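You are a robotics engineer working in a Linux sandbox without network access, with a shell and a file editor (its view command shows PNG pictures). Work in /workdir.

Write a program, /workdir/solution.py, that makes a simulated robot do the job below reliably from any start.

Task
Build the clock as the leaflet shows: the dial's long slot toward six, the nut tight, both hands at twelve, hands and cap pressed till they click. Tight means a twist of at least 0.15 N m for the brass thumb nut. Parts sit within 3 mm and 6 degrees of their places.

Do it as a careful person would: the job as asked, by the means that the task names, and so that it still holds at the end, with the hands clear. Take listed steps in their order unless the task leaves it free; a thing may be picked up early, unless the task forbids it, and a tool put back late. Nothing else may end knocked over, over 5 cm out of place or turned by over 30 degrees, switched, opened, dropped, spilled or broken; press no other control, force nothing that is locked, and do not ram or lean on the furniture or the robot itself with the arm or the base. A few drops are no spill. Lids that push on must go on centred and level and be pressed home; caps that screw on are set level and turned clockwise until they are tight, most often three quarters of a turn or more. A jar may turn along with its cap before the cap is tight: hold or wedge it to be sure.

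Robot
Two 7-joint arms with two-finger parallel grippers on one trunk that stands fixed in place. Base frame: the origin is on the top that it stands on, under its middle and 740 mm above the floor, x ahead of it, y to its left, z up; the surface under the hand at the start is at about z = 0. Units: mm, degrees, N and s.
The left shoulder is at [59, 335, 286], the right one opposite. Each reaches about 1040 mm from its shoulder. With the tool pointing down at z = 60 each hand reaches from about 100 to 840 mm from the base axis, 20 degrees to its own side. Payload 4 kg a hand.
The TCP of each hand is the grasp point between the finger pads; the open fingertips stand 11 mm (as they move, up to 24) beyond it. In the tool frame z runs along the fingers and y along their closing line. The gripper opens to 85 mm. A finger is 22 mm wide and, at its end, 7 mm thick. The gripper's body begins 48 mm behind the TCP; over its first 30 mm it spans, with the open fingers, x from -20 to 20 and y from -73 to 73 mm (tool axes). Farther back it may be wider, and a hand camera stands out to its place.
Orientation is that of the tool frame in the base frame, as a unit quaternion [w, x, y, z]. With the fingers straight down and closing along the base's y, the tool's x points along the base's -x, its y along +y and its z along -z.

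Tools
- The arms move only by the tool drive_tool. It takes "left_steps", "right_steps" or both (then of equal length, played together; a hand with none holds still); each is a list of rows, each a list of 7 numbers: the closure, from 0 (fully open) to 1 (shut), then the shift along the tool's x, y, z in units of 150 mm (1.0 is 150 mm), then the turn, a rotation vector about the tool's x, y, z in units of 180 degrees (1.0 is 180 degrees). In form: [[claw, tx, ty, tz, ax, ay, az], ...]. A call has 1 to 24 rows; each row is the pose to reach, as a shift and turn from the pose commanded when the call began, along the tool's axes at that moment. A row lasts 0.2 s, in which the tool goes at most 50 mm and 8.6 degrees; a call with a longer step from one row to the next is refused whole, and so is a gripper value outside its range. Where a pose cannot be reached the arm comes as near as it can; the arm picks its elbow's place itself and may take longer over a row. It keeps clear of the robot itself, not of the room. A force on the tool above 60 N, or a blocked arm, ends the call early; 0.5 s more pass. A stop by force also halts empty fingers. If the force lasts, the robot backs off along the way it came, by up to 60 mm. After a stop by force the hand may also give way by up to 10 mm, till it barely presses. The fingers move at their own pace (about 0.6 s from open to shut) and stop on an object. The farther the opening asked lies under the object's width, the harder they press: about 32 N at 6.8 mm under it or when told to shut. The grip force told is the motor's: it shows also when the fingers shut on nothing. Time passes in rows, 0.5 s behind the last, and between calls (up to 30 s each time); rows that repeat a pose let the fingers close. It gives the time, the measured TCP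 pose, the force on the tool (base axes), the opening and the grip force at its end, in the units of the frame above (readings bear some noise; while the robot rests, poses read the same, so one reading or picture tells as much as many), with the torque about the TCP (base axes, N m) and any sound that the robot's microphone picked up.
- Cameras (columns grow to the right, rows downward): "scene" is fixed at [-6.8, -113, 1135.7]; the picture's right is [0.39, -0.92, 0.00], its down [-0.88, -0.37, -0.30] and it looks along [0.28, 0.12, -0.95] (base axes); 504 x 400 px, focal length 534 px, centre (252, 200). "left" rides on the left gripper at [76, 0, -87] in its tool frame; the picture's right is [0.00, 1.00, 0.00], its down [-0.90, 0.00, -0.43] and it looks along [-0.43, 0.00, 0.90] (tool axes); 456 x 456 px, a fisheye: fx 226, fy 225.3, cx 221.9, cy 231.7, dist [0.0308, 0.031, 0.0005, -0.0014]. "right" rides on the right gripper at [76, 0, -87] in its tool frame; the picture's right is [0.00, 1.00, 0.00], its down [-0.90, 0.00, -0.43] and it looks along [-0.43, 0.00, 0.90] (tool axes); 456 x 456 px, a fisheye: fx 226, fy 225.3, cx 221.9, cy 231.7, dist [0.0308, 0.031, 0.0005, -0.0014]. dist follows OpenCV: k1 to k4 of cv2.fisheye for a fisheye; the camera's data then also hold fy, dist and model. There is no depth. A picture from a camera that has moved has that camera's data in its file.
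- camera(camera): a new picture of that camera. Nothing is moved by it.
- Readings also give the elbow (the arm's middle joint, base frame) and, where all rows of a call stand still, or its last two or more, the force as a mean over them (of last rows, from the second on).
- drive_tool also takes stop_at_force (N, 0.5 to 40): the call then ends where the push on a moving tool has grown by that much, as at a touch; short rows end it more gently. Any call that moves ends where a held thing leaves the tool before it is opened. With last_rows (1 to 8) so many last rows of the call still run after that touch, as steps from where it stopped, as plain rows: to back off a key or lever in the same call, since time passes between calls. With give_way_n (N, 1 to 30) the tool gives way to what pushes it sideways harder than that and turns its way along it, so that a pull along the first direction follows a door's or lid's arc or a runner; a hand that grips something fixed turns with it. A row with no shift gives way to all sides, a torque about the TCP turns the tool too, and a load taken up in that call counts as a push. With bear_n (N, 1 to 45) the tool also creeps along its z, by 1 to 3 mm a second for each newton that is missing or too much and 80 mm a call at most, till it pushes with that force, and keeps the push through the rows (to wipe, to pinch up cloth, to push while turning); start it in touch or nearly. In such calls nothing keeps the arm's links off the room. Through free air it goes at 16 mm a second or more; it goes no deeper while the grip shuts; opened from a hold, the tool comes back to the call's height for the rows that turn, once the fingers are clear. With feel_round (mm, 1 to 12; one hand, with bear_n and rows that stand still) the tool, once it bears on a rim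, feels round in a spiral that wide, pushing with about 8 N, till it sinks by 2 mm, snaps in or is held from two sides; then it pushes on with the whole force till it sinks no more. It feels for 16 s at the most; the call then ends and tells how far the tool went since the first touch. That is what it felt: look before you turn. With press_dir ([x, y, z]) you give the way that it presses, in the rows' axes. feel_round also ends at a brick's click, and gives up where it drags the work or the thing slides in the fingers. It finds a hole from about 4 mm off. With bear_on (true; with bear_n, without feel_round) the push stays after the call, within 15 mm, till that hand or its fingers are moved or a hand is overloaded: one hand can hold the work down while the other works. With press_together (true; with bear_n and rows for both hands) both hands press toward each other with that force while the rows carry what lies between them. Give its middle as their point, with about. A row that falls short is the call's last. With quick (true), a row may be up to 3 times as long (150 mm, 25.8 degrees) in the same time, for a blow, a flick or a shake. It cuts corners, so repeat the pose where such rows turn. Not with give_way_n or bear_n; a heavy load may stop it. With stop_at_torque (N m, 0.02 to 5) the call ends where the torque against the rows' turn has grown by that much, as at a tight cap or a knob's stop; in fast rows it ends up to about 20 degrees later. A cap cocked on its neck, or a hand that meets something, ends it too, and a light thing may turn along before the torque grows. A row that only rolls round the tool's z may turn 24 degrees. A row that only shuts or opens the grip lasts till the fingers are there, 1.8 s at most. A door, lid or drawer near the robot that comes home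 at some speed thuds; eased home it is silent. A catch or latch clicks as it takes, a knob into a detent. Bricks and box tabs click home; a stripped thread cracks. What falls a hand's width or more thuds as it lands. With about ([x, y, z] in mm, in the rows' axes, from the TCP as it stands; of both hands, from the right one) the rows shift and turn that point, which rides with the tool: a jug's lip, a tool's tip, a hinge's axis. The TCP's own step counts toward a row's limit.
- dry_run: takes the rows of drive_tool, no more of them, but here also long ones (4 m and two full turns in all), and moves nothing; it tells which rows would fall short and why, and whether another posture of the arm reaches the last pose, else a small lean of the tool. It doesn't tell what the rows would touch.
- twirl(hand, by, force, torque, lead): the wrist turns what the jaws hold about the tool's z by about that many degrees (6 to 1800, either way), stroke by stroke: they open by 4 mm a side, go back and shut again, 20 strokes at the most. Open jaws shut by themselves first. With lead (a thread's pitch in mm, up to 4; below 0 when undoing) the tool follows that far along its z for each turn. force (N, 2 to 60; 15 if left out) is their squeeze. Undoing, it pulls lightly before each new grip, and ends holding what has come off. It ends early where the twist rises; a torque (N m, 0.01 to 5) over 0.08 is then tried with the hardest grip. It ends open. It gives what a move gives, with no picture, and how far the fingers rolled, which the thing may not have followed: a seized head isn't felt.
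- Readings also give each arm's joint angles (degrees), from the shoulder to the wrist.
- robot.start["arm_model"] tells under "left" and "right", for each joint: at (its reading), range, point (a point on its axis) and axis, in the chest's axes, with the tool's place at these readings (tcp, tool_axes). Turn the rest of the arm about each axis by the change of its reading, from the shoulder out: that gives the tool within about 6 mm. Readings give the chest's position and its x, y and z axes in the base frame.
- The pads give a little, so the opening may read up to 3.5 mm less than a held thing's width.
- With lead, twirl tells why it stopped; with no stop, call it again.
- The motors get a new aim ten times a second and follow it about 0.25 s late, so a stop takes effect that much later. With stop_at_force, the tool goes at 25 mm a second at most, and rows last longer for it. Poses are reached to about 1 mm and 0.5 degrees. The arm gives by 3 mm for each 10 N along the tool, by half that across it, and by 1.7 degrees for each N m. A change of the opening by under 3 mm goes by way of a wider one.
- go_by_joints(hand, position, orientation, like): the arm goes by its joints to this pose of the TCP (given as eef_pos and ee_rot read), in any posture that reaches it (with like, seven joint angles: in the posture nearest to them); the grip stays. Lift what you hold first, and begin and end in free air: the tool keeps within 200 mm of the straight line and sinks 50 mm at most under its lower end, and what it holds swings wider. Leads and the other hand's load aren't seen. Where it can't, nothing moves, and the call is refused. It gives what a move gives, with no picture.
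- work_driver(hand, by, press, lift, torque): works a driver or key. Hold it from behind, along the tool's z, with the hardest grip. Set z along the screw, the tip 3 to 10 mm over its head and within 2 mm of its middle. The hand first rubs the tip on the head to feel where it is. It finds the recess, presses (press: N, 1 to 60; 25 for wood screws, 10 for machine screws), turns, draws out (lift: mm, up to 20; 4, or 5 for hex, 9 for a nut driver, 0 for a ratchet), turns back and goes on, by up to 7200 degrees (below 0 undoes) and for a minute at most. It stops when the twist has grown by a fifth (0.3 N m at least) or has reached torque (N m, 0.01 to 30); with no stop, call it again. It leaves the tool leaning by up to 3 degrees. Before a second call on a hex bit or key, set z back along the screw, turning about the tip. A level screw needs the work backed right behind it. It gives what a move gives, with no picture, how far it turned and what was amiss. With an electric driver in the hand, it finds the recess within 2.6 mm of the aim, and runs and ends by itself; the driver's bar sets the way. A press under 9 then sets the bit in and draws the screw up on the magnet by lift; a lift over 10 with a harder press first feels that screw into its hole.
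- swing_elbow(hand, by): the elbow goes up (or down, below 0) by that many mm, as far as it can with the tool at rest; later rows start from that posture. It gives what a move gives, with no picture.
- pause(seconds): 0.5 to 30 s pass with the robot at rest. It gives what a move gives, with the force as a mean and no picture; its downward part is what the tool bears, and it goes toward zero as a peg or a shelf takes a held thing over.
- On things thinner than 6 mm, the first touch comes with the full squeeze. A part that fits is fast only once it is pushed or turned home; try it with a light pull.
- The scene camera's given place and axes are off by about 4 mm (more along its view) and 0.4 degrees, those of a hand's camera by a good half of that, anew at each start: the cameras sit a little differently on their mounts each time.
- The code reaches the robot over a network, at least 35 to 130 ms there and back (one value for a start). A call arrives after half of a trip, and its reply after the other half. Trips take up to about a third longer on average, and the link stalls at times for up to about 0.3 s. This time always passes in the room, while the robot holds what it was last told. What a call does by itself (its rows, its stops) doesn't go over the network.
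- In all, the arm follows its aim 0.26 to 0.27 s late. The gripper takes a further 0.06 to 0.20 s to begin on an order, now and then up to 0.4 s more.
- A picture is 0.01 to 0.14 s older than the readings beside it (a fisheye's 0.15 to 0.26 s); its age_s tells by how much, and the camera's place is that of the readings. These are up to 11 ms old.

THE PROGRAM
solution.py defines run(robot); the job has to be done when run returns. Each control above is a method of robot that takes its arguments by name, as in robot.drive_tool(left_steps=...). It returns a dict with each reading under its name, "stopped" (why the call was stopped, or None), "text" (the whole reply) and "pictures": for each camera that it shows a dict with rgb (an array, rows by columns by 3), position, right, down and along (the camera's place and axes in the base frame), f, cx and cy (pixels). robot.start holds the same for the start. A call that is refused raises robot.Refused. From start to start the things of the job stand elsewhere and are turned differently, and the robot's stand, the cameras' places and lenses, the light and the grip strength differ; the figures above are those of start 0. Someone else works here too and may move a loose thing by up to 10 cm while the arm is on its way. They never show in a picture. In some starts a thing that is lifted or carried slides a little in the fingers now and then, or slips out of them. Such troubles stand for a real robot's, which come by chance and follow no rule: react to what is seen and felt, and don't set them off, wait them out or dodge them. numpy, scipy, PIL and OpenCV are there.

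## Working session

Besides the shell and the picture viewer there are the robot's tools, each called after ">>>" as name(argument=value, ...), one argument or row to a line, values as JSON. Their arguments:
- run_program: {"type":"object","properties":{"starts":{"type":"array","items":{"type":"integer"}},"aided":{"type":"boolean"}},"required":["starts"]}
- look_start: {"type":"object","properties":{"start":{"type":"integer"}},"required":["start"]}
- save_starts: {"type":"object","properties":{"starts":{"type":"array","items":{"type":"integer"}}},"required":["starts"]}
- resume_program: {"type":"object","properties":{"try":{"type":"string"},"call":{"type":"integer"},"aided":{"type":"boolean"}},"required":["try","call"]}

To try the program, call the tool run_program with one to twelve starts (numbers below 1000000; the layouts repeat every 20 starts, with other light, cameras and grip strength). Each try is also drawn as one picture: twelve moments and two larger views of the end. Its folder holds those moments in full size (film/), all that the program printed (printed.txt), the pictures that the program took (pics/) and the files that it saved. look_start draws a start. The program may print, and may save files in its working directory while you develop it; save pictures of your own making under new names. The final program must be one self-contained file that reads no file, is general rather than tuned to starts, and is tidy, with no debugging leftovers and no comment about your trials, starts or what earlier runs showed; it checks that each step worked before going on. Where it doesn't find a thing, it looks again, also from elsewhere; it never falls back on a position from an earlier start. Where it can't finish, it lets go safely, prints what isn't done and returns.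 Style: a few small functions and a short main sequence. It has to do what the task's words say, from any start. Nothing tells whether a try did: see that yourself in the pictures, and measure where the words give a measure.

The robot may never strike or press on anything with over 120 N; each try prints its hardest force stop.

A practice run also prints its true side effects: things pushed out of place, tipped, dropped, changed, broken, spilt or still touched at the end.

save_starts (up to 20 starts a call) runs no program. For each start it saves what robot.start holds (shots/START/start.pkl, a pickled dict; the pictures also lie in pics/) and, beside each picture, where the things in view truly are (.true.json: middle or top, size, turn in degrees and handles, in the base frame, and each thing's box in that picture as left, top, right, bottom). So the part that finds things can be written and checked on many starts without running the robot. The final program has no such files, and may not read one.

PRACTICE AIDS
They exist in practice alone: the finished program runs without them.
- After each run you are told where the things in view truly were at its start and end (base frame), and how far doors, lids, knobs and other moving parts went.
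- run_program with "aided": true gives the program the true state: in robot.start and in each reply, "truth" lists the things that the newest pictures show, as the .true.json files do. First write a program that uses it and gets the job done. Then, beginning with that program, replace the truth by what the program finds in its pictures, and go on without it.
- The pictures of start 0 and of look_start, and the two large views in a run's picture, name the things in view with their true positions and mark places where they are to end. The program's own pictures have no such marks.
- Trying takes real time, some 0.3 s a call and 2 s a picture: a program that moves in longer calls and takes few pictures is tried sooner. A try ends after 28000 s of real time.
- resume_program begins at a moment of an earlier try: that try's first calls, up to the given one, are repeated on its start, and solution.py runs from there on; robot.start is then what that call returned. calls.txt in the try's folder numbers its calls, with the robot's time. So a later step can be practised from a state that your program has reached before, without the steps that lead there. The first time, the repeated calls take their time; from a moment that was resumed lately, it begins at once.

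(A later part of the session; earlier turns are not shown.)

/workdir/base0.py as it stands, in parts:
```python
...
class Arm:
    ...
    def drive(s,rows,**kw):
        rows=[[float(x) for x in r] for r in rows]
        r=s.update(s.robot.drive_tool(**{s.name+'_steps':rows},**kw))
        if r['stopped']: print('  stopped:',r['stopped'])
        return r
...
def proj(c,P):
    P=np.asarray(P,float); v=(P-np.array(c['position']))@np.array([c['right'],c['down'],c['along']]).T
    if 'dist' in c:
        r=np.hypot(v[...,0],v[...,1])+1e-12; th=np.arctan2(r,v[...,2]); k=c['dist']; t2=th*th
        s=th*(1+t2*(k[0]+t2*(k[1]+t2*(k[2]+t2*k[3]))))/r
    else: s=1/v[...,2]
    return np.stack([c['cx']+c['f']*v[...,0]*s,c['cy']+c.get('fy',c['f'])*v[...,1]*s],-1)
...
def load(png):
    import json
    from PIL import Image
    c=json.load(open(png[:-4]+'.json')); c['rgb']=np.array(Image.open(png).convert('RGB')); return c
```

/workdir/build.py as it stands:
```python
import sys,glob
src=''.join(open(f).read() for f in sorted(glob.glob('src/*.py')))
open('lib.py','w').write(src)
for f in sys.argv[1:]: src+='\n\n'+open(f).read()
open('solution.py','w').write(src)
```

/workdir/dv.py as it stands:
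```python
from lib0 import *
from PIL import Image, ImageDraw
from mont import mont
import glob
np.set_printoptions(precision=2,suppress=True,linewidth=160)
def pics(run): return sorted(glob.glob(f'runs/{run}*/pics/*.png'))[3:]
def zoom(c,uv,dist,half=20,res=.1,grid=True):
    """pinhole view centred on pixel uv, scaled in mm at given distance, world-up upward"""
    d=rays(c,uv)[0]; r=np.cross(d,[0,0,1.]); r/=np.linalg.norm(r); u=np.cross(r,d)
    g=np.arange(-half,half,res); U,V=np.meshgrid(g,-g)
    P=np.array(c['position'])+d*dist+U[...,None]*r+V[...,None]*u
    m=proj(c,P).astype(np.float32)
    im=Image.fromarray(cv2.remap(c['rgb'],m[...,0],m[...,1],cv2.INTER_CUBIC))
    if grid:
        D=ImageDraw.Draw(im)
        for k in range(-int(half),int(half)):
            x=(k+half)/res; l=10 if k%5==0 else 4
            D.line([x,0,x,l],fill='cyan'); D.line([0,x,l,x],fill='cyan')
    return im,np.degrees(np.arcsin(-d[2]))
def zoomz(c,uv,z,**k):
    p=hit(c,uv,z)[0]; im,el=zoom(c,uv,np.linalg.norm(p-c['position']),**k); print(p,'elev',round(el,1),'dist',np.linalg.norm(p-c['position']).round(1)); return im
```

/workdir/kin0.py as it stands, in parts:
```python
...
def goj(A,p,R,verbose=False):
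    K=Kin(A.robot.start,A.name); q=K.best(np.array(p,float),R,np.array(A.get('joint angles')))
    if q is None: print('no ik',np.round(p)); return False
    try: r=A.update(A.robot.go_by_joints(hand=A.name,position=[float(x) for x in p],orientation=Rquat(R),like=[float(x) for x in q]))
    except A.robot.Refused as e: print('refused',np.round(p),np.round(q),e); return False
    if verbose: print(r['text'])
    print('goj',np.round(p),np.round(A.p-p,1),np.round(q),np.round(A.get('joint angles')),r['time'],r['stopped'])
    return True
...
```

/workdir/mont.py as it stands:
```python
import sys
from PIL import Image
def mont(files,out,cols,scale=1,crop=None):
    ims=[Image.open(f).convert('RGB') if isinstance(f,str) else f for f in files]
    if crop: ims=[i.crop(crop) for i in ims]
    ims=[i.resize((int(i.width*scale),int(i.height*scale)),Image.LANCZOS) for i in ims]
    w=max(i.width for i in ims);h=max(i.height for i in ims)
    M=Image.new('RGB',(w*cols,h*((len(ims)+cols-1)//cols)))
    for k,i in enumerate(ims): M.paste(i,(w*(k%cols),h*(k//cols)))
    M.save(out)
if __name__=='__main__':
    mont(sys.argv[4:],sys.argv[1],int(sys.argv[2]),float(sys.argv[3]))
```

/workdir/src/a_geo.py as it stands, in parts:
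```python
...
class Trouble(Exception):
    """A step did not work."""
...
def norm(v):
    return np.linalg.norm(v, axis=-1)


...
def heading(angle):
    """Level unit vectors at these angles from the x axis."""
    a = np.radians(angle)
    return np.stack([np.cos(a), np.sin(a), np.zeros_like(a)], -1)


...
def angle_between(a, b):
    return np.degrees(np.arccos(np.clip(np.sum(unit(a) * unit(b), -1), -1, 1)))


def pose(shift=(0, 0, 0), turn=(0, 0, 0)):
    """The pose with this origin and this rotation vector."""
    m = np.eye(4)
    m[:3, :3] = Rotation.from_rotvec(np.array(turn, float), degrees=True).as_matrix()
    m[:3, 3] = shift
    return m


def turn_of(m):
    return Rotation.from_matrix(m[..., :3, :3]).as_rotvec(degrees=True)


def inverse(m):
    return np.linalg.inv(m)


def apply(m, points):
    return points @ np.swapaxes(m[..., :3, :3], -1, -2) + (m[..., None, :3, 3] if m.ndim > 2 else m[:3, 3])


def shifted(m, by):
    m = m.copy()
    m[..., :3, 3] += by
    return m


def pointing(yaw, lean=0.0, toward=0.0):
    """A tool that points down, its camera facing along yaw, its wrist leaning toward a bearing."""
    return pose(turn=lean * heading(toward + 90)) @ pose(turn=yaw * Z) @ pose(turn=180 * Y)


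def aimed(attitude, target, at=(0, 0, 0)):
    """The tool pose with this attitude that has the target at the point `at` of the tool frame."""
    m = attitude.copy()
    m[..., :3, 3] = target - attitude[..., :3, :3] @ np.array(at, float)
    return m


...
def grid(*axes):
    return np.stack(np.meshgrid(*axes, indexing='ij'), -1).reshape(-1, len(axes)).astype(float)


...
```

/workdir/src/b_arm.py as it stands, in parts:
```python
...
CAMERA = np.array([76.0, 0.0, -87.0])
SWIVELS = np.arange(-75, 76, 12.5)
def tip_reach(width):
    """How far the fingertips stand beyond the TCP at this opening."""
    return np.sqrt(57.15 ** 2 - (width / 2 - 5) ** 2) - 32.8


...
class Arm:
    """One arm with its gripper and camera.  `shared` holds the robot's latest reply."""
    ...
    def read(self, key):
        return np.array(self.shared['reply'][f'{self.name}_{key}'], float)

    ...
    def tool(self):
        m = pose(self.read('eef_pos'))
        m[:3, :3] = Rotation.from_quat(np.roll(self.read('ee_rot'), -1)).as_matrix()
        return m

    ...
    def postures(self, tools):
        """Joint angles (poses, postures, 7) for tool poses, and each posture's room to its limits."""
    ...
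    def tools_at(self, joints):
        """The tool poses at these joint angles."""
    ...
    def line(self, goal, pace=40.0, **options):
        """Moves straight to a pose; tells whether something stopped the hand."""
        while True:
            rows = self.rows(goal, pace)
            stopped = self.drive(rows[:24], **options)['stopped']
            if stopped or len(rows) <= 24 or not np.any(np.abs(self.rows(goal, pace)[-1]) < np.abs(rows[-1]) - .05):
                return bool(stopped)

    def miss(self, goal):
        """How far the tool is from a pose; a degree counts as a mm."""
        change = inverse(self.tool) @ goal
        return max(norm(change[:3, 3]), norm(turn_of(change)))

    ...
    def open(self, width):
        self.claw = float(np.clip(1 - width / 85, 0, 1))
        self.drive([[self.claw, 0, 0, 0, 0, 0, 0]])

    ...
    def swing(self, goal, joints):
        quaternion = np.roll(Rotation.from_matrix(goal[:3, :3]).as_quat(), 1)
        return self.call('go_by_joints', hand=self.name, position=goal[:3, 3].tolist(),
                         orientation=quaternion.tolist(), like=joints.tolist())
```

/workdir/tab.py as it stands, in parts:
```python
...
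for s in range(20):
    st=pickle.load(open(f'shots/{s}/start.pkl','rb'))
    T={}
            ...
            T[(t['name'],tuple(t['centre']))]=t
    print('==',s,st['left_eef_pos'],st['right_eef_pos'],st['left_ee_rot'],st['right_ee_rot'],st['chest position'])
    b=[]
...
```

```bash
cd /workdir
sed -i 's/(width \/ 2 - 5) \*\* 2) - 32.8/(width \/ 2 - 6) ** 2) - 32.85/' src/b_arm.py
python3 - <<'E'
from dv import *
ims=[]
def cyl(x,y,r,z0,z1): return [np.c_[x+r*np.cos(np.linspace(0,6.3,30)),y+r*np.sin(np.linspace(0,6.3,30)),np.full(30,z)] for z in (z0,z1)]
def box(x0,x1,y0,y1,z): return [np.array([[x0,y0,z],[x1,y0,z],[x1,y1,z],[x0,y1,z],[x0,y0,z]])]
for s in (3,2,9,11,12,8):
    c=load(f'shots/{s}/pics/000_scene.png'); u=proj(c,np.array([0,0,70.]))
    im=Image.fromarray(c['rgb']).resize((504*3,1200),Image.LANCZOS); D=ImageDraw.Draw(im)
    for L in cyl(0,0,50,0,50)+box(-90,60,-25,25,125)+cyl(60,-330,46,0,100)+cyl(60,330,46,0,100):
        D.line([tuple(p) for p in (proj(c,L)+.5)*3],fill='yellow')
    ims.append(im.crop((int(u[0]*3-230),int(u[1]*3-200),int(u[0]*3+230),int(u[1]*3+160))))
mont(ims,'v/a.png',3)
E
```

```text
(no output)
```

View /workdir/v/a.png

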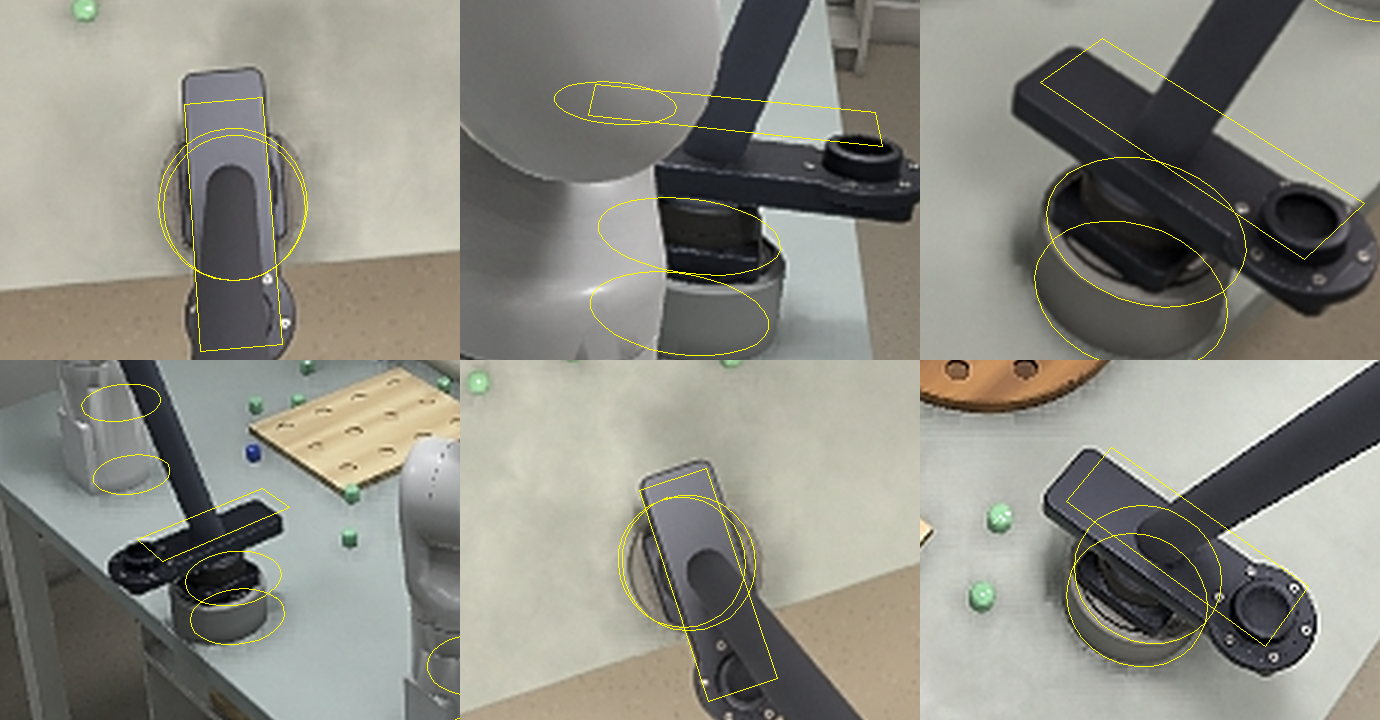

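```bash
cd /workdir; cat > src/c_plan.py <<'E'


# ---------------------------------------------------------------- keeping clear

def solid(centre, top, half=(0, 0), radius=0.0, yaw=0.0):
    """An upright prism on the table: a rectangle with these half sizes, grown by a radius."""
    return [centre[0], centre[1], half[0], half[1], radius, yaw, top]


ROBOT_SOLIDS = [solid((0, 0), 55, radius=54), solid((-20, 0), 110, (92, 20), 14), solid((-60, 0), 700, (60, 0), 28),
                solid((50, 330), 340, (10, 0), 56), solid((50, -330), 340, (10, 0), 56)]


def distance_to(solids, points):
    """Each point's distance to the nearest solid or the table; below zero inside."""
    nearest = points[..., 2].copy()
    for x, y, half_x, half_y, radius, yaw, top in solids:
        c, s, _ = heading(yaw)
        dx, dy = points[..., 0] - x, points[..., 1] - y
        u, v = np.abs(c * dx + s * dy) - half_x, np.abs(c * dy - s * dx) - half_y
        aside = np.hypot(np.maximum(u, 0), np.maximum(v, 0)) + np.minimum(np.maximum(u, v), 0) - radius
        above = points[..., 2] - top
        outside = np.hypot(np.maximum(aside, 0), np.maximum(above, 0))
        nearest = np.minimum(nearest, outside + np.minimum(np.maximum(aside, above), 0))
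    return nearest


def hand_spheres(width):
    """Spheres (x, y, z, radius) in the tool frame that outline fingers, linkage, camera and wrist."""
    tip, gap = tip_reach(width), width / 2
    half = np.vstack([grid([-11, 0, 11], [gap, gap + 7], [tip], [0]),
                      grid([-10, 10], [gap + 1, gap + 7], [tip - 11, tip - 24], [1.5]),
                      grid([-7, 7], [gap + 8], [tip - 43], [10]),
                      grid([-7, 7], [gap + 20], [tip - 60], [13]),
                      grid([0], [44 + gap / 4], [-58, -80], [22]),
                      grid([62], [28], [-160], [28])])
    return np.vstack([half, half * [1, -1, 1, 1], grid([0], [0], [-90, -130, -180, -240, -310], [48]),
                      [[*CAMERA, 14], [84, 0, -103, 26], [50, 0, -120, 25]]])


def clearance(tools, width, solids):
    spheres = hand_spheres(width)
    return (distance_to(solids, apply(tools, spheres[:, :3])) - spheres[:, 3]).min(-1)


def lean_of(tools):
    return angle_between(tools[..., :3, 2], -Z)


def posture_costs(arm, routes, travel=1 / 40):
    """Joint angles at the start of each route (a few poses linked by straight lines) and their cost."""
    count, length = routes.shape[:2]
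    joints, room = arm.postures(routes.reshape(-1, 4, 4))
    joints, room = joints.reshape(count, length, -1, 7), room.reshape(count, length, -1).min(1)
    jump = np.abs(joints - joints[:, :1]).max((1, 3))
    cost = (np.maximum(28 - room, 0) / 5 + np.repeat(np.abs(SWIVELS), 4) / 40 + np.maximum(jump - 30, 0) / 15
            + np.maximum(15 - np.abs(joints[..., 5]).min(1), 0) / 5
            + np.abs(joints[:, 0] - arm.read('joint angles')).max(-1) * travel)
    return joints[:, 0], np.where((room > 7) & (jump < 90), cost, np.inf)


def swing_to(arm, goal, joints, solids):
    """Takes the hand to a pose, over the top if the direct way is not clear; tells whether it got there."""
    here, now = arm.tool, arm.read('joint angles')
    steps = np.linspace(0, 1, 25)
    change = inverse(here) @ goal
    straight = np.array([here @ pose(change[:3, 3] * t, turn_of(change) * t) for t in steps])
    wanted = min(clearance(np.array([here, goal]), arm.width, solids).min() - 1, 25)
    if np.abs(joints - now).max() < 35 and clearance(straight, arm.width, solids).min() > wanted:
        arm.line(goal)
        return arm.miss(goal) < 5
    for height in (115, 150, 200, 260):
        start, end = (shifted(m, max(height - m[2, 3], 0) * Z) for m in (here, goal))
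        options, room = arm.postures(np.array([start, end]))
        ends = [options[i, np.abs(options[i] - q).sum(-1).argmin()] for i, q in enumerate((now, joints))]
        way = arm.tools_at(ends[0] + np.outer(steps, ends[1] - ends[0]))
        if clearance(way, arm.width, solids).min() > min(wanted, 20) and way[:, 2, 3].min() > 100:
            break
    if start[2, 3] > here[2, 3] + 3:
        arm.line(start)
    try:
        arm.swing(end, ends[1])
    except arm.robot.Refused:
        return False
    if arm.miss(end) < 5 and end[2, 3] > goal[2, 3] + 1:
        arm.line(goal)
    return arm.miss(goal) < 5


def go(arm, routes, costs, solids):
    """Takes the hand to the start of the cheapest route that it can follow; returns that route's index."""
    routes = np.array(routes)
    routes = routes[:, None] if routes.ndim == 3 else routes
    costs = np.array(np.broadcast_to(costs, len(routes)), float)
    for _ in range(5):
        usable = np.flatnonzero(np.isfinite(costs))
        if not len(usable):
            break
        joints, effort = posture_costs(arm, routes[usable])
        total = effort + costs[usable, None]
        i, j = np.unravel_index(total.argmin(), total.shape)
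        if not np.isfinite(total[i, j]):
            break
        chosen = usable[i]
        if swing_to(arm, routes[chosen, 0], joints[i, j], solids):
            return chosen
        costs += 8 * np.exp(-norm(turn_of(inverse(routes[chosen, 0]) @ routes[:, 0])) / 40)
    raise Trouble(f'the {arm.name} hand cannot get there')


LEANS = [(0, 0)] + list(itertools.product((12, 24, 36, 48), range(0, 360, 30)))
ATTITUDES = np.array([pointing(yaw, *lean) for yaw in range(0, 360, 20) for lean in LEANS])


def look_at(arm, target, at, solids, yaw=None):
    """A picture with the target at the point `at` of the tool frame, from a clear and easy pose."""
    tools = aimed(ATTITUDES, target, at)
    costs = np.where(clearance(tools, arm.width, solids) > 12, lean_of(tools) / 5, np.inf)
    if yaw is not None:
        costs += angle_between(-tools[:, :3, 0], heading(yaw)) / 6
    go(arm, tools, costs, solids)
    return arm.look()


def park(arm, solids):
    """Takes a hand out of the other one's way."""
    spot = np.array([330, 520 * arm.side, 260])
    if norm(arm.tool[:3, 3] - spot) > 40:
        tools = aimed(ATTITUDES, spot)
        go(arm, tools, lean_of(tools) / 3, solids)
E
cat > t/collect.py <<'E'
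import json
PX=@PX@
def run(robot):
    sh={'reply':robot.start}; L=Arm(robot,'left',sh); R=Arm(robot,'right',sh)
    T=robot.start['truth']; log=[]
    b=np.array([t for t in T if 'oak' in t['name']][0]['centre']); b[2]=22
    d=np.array([t for t in T if 'dial' in t['name']][0]['centre'])
    S=ROBOT_SOLIDS+[solid(b,22,radius=127),solid(b,70,radius=20),solid(d,41,radius=77),solid((d[0]+105+500,0),130,(500,2000)),solid((d[0]+240+500,0),320,(500,2000)),solid((0,0),25,(2000,2000))]
    def look(A,tag,*a,**k):
        try: v=look_at(A,*a,**k)
        except Trouble as e: print(tag,e); return
        log.append([tag,A.name,v.given[:3,3].tolist(),np.array(a[0]).tolist(),A.tool.tolist()])
    key=str(round(robot.start['left_eef_pos'][0]))+','+str(round(robot.start['left_eef_pos'][1]))
    parts={n:np.array([d[0]+100-v*1.2,d[1]+230-u*1.2,10]) for n,(u,v) in zip(('cap','minute','hour','nut'),PX[key])}
    for A,B in ((L,R),(R,L)):
        park(B,S)
        for p in ([(380,330),(170,470),(130,130),(380,30)] if A is L else [(170,-150),(380,-300),(350,-570),(130,-560)]):
            look(A,'over',np.array([*p,0.]),(50,0,220),S)
        for yaw,at in ((0,(76,0,130)),(60,(40,0,110)),(120,(76,0,80)),(180,(76,0,150)),(240,(40,0,110)),(300,(76,0,80))):
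            look(A,'cal',b,at,S,yaw)
        A.open(32)
        if A is L:
            beads=sorted([t for t in T if 'bead' in t['name']],key=lambda t:(-t['tilt'],'green' in t['name']))
            todo=[(t['name'].split()[0],np.array(t['centre'])) for t in beads[:4]+beads[-2:]]
        else: todo=list(parts.items())
        for n,p in todo:
            for at in ((76,0,55),(0,0,60)): look(A,n,p,at,S)
        A.open(85)
    for at in ((76,0,100),(30,0,90)): look(R,'dial',d,at,S)
    json.dump(log,open('log.json','w'))
    if key=='477,261':
        g=R.tool
        for k in range(12):
            step=[0.3,0.3,0.3,-.3,-.3,-.3,.1,.1,.1,1,-1,0][k]
            R.drive([[0,step/150,0,0,0,0,0]]); m=inverse(g)@R.tool; print(step,m[:3,3].round(2),turn_of(m).round(2))
E
python3 - <<'E'
import pickle
from parts_px import PX
D={}
for s in range(20):
    p=pickle.load(open(f'shots/{s}/start.pkl','rb'))['left_eef_pos']; D[f'{round(p[0])},{round(p[1])}']=PX[s]
t=open('t/collect.py').read().replace('@PX@',repr(D)); open('t/collect.py','w').write(t)
E
python3 build.py t/collect.py
```

```text
(no output)
```

>>> run_program(
  starts=[0,6,8,15,17,18],
  aided=true,
)

```text
start 0: the program ran to its end; ended at 185 s after 129 calls; force stops 0; side effects: none; picture: runs/009_start0/film.png
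truly, at the start (base frame, mm): oak clock back middle [266.0, -74.0, 33.0], turned -98.0 degrees; orange glass bead middle [374.0, 392.0, 10.0], turned -69.0 degrees; green glass bead middle [417.0, 334.0, 10.0], turned 152.0 degrees; green glass bead middle [120.0, 146.0, 10.0], turned 112.0 degrees; blue glass bead middle [445.0, 139.0, 19.0], turned -90.0 degrees; green glass bead middle [209.0, 229.0, 10.0], turned 162.0 degrees; green glass bead middle [486.0, 57.0, 10.0], turned 160.0 degrees; blue glass bead middle [387.0, 271.0, 19.0], turned -90.0 degrees; green glass bead middle [208.0, 138.0, 10.0], turned 48.0 degrees; green glass bead middle [307.0, 329.0, 10.0], turned -13.0 degrees; blue glass bead middle [193.0, 288.0, 10.0], turned 42.0 degrees; green glass bead middle [247.0, 332.0, 10.0], turned 88.0 degrees; green glass bead middle [288.0, 391.0, 10.0], turned 4.0 degrees; sand dollar dial middle [413.0, -395.0, 38.0], turned -90.0 degrees; brass thumb nut middle [429.0, -253.0, 17.0], turned 113.0 degrees; short hour hand middle [363.0, -539.0, 3.0], turned 39.0 degrees
truly, at the end (base frame, mm): oak clock back middle [266.0, -74.0, 33.0], turned -98.0 degrees; orange glass bead middle [374.0, 392.0, 10.0], turned -69.0 degrees; green glass bead middle [417.0, 334.0, 10.0], turned 152.0 degrees; green glass bead middle [120.0, 146.0, 10.0], turned 112.0 degrees; blue glass bead middle [445.0, 139.0, 19.0], turned -90.0 degrees; green glass bead middle [209.0, 229.0, 10.0], turned 162.0 degrees; green glass bead middle [486.0, 57.0, 10.0], turned 160.0 degrees; blue glass bead middle [387.0, 271.0, 19.0], turned -90.0 degrees; green glass bead middle [208.0, 138.0, 10.0], turned 48.0 degrees; green glass bead middle [307.0, 329.0, 10.0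], turned -13.0 degrees; blue glass bead middle [193.0, 288.0, 10.0], turned 42.0 degrees; green glass bead middle [247.0, 332.0, 10.0], turned 88.0 degrees; green glass bead middle [288.0, 391.0, 10.0], turned 4.0 degrees; sand dollar dial middle [413.0, -395.0, 38.0], turned -90.0 degrees; brass thumb nut middle [429.0, -253.0, 17.0], turned 113.0 degrees; short hour hand middle [363.0, -539.0, 3.0], turned 39.0 degrees
0.3 [ 0.19  0.07 -0.1 ] [-0.    0.   -0.11]
0.3 [1.27 0.04 0.29] [-0.    0.   -0.11]
0.3 [1.14 0.1  0.39] [-0.    0.   -0.11]
-0.3 [1.14 0.1  0.29] [-0.    0.   -0.11]
-0.3 [1.14 0.1  0.29] [-0.    0.   -0.11]
-0.3 [0.1  0.03 0.2 ] [-0.  0.  0.]
0.1 [0.19 0.07 0.1 ] [-0.    0.   -0.11]
0.1 [1.24 0.98 0.09] [-0.  0.  0.]
0.1 [1.18 0.86 0.09] [-0.    0.   -0.11]
1 [ 2.22  0.92 -0.01] [-0.    0.   -0.11]
-1 [ 1.21 -0.09  0.29] [-0.    0.   -0.11]
0 [1.36 0.07 0.19] [-0.    0.   -0.11]

start 6: the program ran to its end; ended at 204 s after 127 calls; force stops 0; side effects: none; picture: runs/009_start6/film.png
truly, at the start (base frame, mm): oak clock back middle [264.0, -130.0, 33.0], turned -90.0 degrees; orange glass bead middle [97.0, 171.0, 10.0], turned 165.0 degrees; green glass bead middle [347.0, 292.0, 10.0], turned 4.0 degrees; green glass bead middle [88.0, 222.0, 10.0], turned -158.0 degrees; blue glass bead middle [310.0, 25.0, 10.0], turned 37.0 degrees; green glass bead middle [76.0, 52.0, 10.0], turned -1.0 degrees; green glass bead middle [82.0, 102.0, 10.0], turned 142.0 degrees; blue glass bead middle [125.0, 127.0, 10.0], turned -165.0 degrees; green glass bead middle [169.0, 298.0, 10.0], turned 178.0 degrees; green glass bead middle [172.0, 222.0, 19.0], turned 104.0 degrees; blue glass bead middle [93.0, -144.0, 10.0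], turned 79.0 degrees; green glass bead middle [-27.0, 224.0, 10.0], turned -145.0 degrees; green glass bead middle [396.0, 152.0, 10.0], turned -177.0 degrees; sand dollar dial middle [313.0, -445.0, 38.0], turned -90.0 degrees; brass thumb nut middle [369.0, -288.0, 11.0], turned 69.0 degrees; short hour hand middle [134.0, -567.0, 3.0], turned -139.0 degrees
truly, at the end (base frame, mm): oak clock back middle [245.0, -107.0, 33.0], turned -90.0 degrees; orange glass bead middle [97.0, 171.0, 10.0], turned 165.0 degrees; green glass bead middle [347.0, 292.0, 10.0], turned 4.0 degrees; green glass bead middle [88.0, 222.0, 10.0], turned -158.0 degrees; blue glass bead middle [310.0, 25.0, 10.0], turned 37.0 degrees; green glass bead middle [76.0, 52.0, 10.0], turned -1.0 degrees; green glass bead middle [82.0, 102.0, 10.0], turned 142.0 degrees; blue glass bead middle [125.0, 127.0, 10.0], turned -165.0 degrees; green glass bead middle [169.0, 298.0, 10.0], turned 178.0 degrees; green glass bead middle [172.0, 222.0, 19.0], turned 104.0 degrees; blue glass bead middle [93.0, -144.0, 10.0], turned 79.0 degrees; green glass bead middle [-27.0, 224.0, 10.0], turned -145.0 degrees; green glass bead middle [396.0, 152.0, 10.0], turned -177.0 degrees; sand dollar dial middle [313.0, -445.0, 38.0], turned -90.0 degrees; brass thumb nut middle [369.0, -288.0, 11.0], turned 69.0 degrees; short hour hand middle [134.0, -567.0, 3.0], turned -139.0 degrees

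start 8: the program ran to its end; ended at 180 s after 115 calls; force stops 0; side effects: none; picture: runs/009_start8/film.png
truly, at the start (base frame, mm): oak clock back middle [261.0, -144.0, 33.0], turned -93.0 degrees; orange glass bead middle [239.0, 284.0, 9.0], turned 172.0 degrees; green glass bead middle [289.0, 283.0, 10.0], turned -111.0 degrees; green glass bead middle [270.0, 20.0, 9.0], turned -166.0 degrees; blue glass bead middle [406.0, 249.0, 9.0], turned 72.0 degrees; green glass bead middle [129.0, 226.0, 10.0], turned -9.0 degrees; green glass bead middle [-17.0, 175.0, 10.0], turned -58.0 degrees; blue glass bead middle [202.0, 21.0, 9.0], turned 170.0 degrees; green glass bead middle [275.0, 331.0, 10.0], turned 162.0 degrees; green glass bead middle [79.0, 72.0, 10.0], turned 172.0 degrees; blue glass bead middle [178.0, 337.0, 10.0], turned 9.0 degrees; green glass bead middle [155.0, 289.0, 10.0], turned 178.0 degrees; green glass bead middle [106.0, 17.0, 10.0], turned 3.0 degrees; sand dollar dial middle [313.0, -445.0, 38.0], turned -90.0 degrees; brass thumb nut middle [307.0, -353.0, 17.0], turned -4.0 degrees; short hour hand middle [196.0, -580.0, 3.0], turned -61.0 degrees
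truly, at the end (base frame, mm): oak clock back middle [261.0, -144.0, 33.0], turned -93.0 degrees; green glass bead middle [270.0, 20.0, 9.0], turned -166.0 degrees; green glass bead middle [129.0, 226.0, 10.0], turned -9.0 degrees; green glass bead middle [-17.0, 175.0, 10.0], turned -58.0 degrees; blue glass bead middle [202.0, 21.0, 9.0], turned 170.0 degrees; green glass bead middle [79.0, 72.0, 10.0], turned 172.0 degrees; green glass bead middle [155.0, 289.0, 10.0], turned 178.0 degrees; green glass bead middle [106.0, 17.0, 10.0], turned 3.0 degrees; sand dollar dial middle [313.0, -445.0, 38.0], turned -90.0 degrees; brass thumb nut middle [307.0, -353.0, 17.0], turned -4.0 degrees; short hour hand middle [196.0, -580.0, 3.0], turned -61.0 degrees; long minute hand middle [187.0, -388.0, 15.0], turned -172.0 degrees; brass centre cap middle [144.0, -389.0, 18.0], turned -32.0 degrees; dial board middle [258.0, -415.0, 22.0], turned -90.0 degrees; orange t-shirt middle [517.0, -509.0, 41.0], its own corners (two of the hem, then the upper outer ends) [[499.0, -540.0, 5.0], [506.0, -481.0, 6.0], [488.0, -412.0, 5.0], [552.0, -572.0, 5.0]], the middle of its top edge [510.0, -475.0, 63.0], 16% lying open; grey shirt basket middle [513.0, -500.0, 30.0], turned -90.0 degrees
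blue the left hand cannot get there
green the left hand cannot get there
cap the right hand cannot get there

start 15: the program ran to its end; ended at 171 s after 115 calls; force stops 0; side effects: none; picture: runs/009_start15/film.png
truly, at the start (base frame, mm): oak clock back middle [364.0, -230.0, 33.0], turned -90.0 degrees; orange glass bead middle [513.0, -40.0, 9.0], turned 64.0 degrees; green glass bead middle [445.0, 227.0, 10.0], turned -81.0 degrees; green glass bead middle [254.0, -74.0, 10.0], turned -102.0 degrees; blue glass bead middle [190.0, 54.0, 10.0], turned -18.0 degrees; green glass bead middle [303.0, 236.0, 10.0], turned 166.0 degrees; green glass bead middle [412.0, -72.0, 10.0], turned 140.0 degrees; blue glass bead middle [463.0, -73.0, 10.0], turned 72.0 degrees; green glass bead middle [52.0, 93.0, 10.0], turned 59.0 degrees; green glass bead middle [490.0, 20.0, 10.0], turned -148.0 degrees; blue glass bead middle [212.0, 197.0, 10.0], turned -13.0 degrees; green glass bead middle [352.0, 165.0, 10.0], turned -31.0 degrees; green glass bead middle [139.0, -259.0, 10.0], turned 82.0 degrees; sand dollar dial middle [413.0, -545.0, 38.0], turned -90.0 degrees; brass thumb nut middle [400.0, -389.0, 12.0], turned -172.0 degrees; short hour hand middle [293.0, -656.0, 10.0], turned -178.0 degrees
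truly, at the end (base frame, mm): oak clock back middle [320.0, -204.0, 33.0], turned -90.0 degrees; orange glass bead middle [513.0, -40.0, 9.0], turned 64.0 degrees; green glass bead middle [445.0, 227.0, 10.0], turned -81.0 degrees; green glass bead middle [254.0, -74.0, 10.0], turned -102.0 degrees; blue glass bead middle [190.0, 54.0, 10.0], turned -18.0 degrees; green glass bead middle [303.0, 236.0, 10.0], turned 166.0 degrees; green glass bead middle [412.0, -72.0, 10.0], turned 140.0 degrees; blue glass bead middle [463.0, -73.0, 10.0], turned 72.0 degrees; green glass bead middle [52.0, 93.0, 10.0], turned 59.0 degrees; green glass bead middle [490.0, 20.0, 10.0], turned -148.0 degrees; blue glass bead middle [212.0, 197.0, 10.0], turned -13.0 degrees; green glass bead middle [352.0, 165.0, 10.0], turned -31.0 degrees; green glass bead middle [139.0, -259.0, 10.0], turned 82.0 degrees; sand dollar dial middle [413.0, -545.0, 38.0], turned -90.0 degrees; brass thumb nut middle [400.0, -389.0, 12.0], turned -172.0 degrees; short hour hand middle [293.0, -656.0, 10.0], turned -178.0 degrees
orange the left hand cannot get there

start 17: the program ran to its end; ended at 178 s after 118 calls; force stops 0; side effects: none; picture: runs/009_start17/film.png
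truly, at the start (base frame, mm): oak clock back middle [360.0, -146.0, 33.0], turned 86.0 degrees; orange glass bead middle [193.0, 198.0, 10.0], turned 161.0 degrees; green glass bead middle [437.0, 22.0, 10.0], turned 179.0 degrees; green glass bead middle [300.0, 360.0, 10.0], turned -148.0 degrees; blue glass bead middle [445.0, 89.0, 19.0], turned -90.0 degrees; green glass bead middle [227.0, 24.0, 9.0], turned -26.0 degrees; green glass bead middle [246.0, 353.0, 10.0], turned -173.0 degrees; blue glass bead middle [431.0, 285.0, 10.0], turned 77.0 degrees; green glass bead middle [229.0, 209.0, 10.0], turned -12.0 degrees; green glass bead middle [311.0, 290.0, 10.0], turned -57.0 degrees; blue glass bead middle [79.0, 216.0, 10.0], turned -139.0 degrees; green glass bead middle [188.0, 147.0, 10.0], turned -158.0 degrees; green glass bead middle [187.0, 8.0, 10.0], turned -81.0 degrees; sand dollar dial middle [413.0, -445.0, 38.0], turned -90.0 degrees; brass thumb nut middle [453.0, -354.0, 17.0], turned -155.0 degrees; short hour hand middle [207.0, -539.0, 3.0], turned -92.0 degrees
truly, at the end (base frame, mm): oak clock back middle [360.0, -146.0, 33.0], turned 86.0 degrees; orange glass bead middle [193.0, 198.0, 10.0], turned 161.0 degrees; green glass bead middle [437.0, 22.0, 10.0], turned 179.0 degrees; green glass bead middle [300.0, 360.0, 10.0], turned -148.0 degrees; blue glass bead middle [445.0, 89.0, 19.0], turned -90.0 degrees; green glass bead middle [227.0, 24.0, 9.0], turned -26.0 degrees; green glass bead middle [246.0, 353.0, 10.0], turned -173.0 degrees; blue glass bead middle [431.0, 285.0, 10.0], turned 77.0 degrees; green glass bead middle [229.0, 209.0, 10.0], turned -12.0 degrees; green glass bead middle [311.0, 290.0, 10.0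], turned -57.0 degrees; blue glass bead middle [79.0, 216.0, 10.0], turned -139.0 degrees; green glass bead middle [188.0, 147.0, 10.0], turned -158.0 degrees; green glass bead middle [187.0, 8.0, 10.0], turned -81.0 degrees; sand dollar dial middle [413.0, -445.0, 38.0], turned -90.0 degrees; brass thumb nut middle [453.0, -354.0, 17.0], turned -155.0 degrees; short hour hand middle [207.0, -539.0, 3.0], turned -92.0 degrees

start 18: the program ran to its end; ended at 185 s after 116 calls; force stops 0; side effects: none; picture: runs/009_start18/film.png
truly, at the start (base frame, mm): oak clock back middle [364.0, -30.0, 33.0], turned -90.0 degrees; orange glass bead middle [211.0, 333.0, 10.0], turned 99.0 degrees; green glass bead middle [200.0, 240.0, 10.0], turned -179.0 degrees; green glass bead middle [121.0, 10.0, 10.0], turned 141.0 degrees; blue glass bead middle [512.0, 209.0, 9.0], turned -86.0 degrees; green glass bead middle [352.0, 124.0, 10.0], turned 79.0 degrees; green glass bead middle [155.0, 160.0, 10.0], turned 32.0 degrees; blue glass bead middle [148.0, 344.0, 10.0], turned 89.0 degrees; green glass bead middle [299.0, 126.0, 10.0], turned -26.0 degrees; green glass bead middle [308.0, 384.0, 10.0], turned -129.0 degrees; blue glass bead middle [438.0, 125.0, 10.0], turned -38.0 degrees; green glass bead middle [482.0, 137.0, 10.0], turned -145.0 degrees; green glass bead middle [329.0, 255.0, 19.0], turned 116.0 degrees; sand dollar dial middle [414.0, -328.0, 38.0], turned -87.0 degrees; brass thumb nut middle [391.0, -212.0, 17.0], turned -166.0 degrees; short hour hand middle [259.0, -414.0, 15.0], turned -77.0 degrees
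truly, at the end (base frame, mm): oak clock back middle [364.0, -30.0, 33.0], turned -90.0 degrees; orange glass bead middle [211.0, 333.0, 10.0], turned 99.0 degrees; green glass bead middle [200.0, 240.0, 10.0], turned -179.0 degrees; green glass bead middle [121.0, 10.0, 10.0], turned 141.0 degrees; blue glass bead middle [512.0, 209.0, 9.0], turned -86.0 degrees; green glass bead middle [352.0, 124.0, 10.0], turned 79.0 degrees; green glass bead middle [155.0, 160.0, 10.0], turned 32.0 degrees; blue glass bead middle [148.0, 344.0, 10.0], turned 89.0 degrees; green glass bead middle [299.0, 126.0, 10.0], turned -26.0 degrees; green glass bead middle [308.0, 384.0, 10.0], turned -129.0 degrees; blue glass bead middle [438.0, 125.0, 10.0], turned -38.0 degrees; green glass bead middle [482.0, 137.0, 10.0], turned -145.0 degrees; green glass bead middle [329.0, 255.0, 19.0], turned 116.0 degrees; sand dollar dial middle [414.0, -328.0, 38.0], turned -87.0 degrees; brass thumb nut middle [391.0, -212.0, 17.0], turned -166.0 degrees; short hour hand middle [259.0, -414.0, 15.0], turned -77.0 degrees
blue the left hand cannot get there
blue the left hand cannot get there
```

```bash
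cd /workdir; ls runs | tail -6; ls runs/$(ls runs | tail -1)
```

```text
009_start0
009_start15
009_start17
009_start18
009_start6
009_start8
calls.txt
film
film.png
log.json
pics
printed.txt
solution.py
```

```bash
cd /workdir && ls && ls runs | tail -20 && mkdir -p data && for s in 0 6 8 15 17 18; do [ -d runs/009_start$s/pics ] && cp -r runs/009_start$s data/ ; done; ls data; ls data/009_start0 | head; ls data/009_start0/pics | wc -l; nproc; free -g
```

```text
base0.py
build.py
dv.py
kin0.py
lib.py
lib0.py
mont.py
parts_px.py
pics
runs
shots
solution.py
src
start0
t
tab.py
v
006_start9
007_start10
007_start11
007_start12
007_start13
007_start14
007_start15
007_start16
007_start17
007_start18
007_start19
008_start0
008_start15
008_start18
009_start0
009_start15
009_start17
009_start18
009_start6
009_start8
009_start0
009_start15
009_start17
009_start18
009_start6
009_start8
calls.txt
film
film.png
log.json
pics
printed.txt
solution.py
90
2
               total        used        free      shared  buff/cache   available
Mem:               3           0           3           0           0           3
Swap:              0           0           0
```

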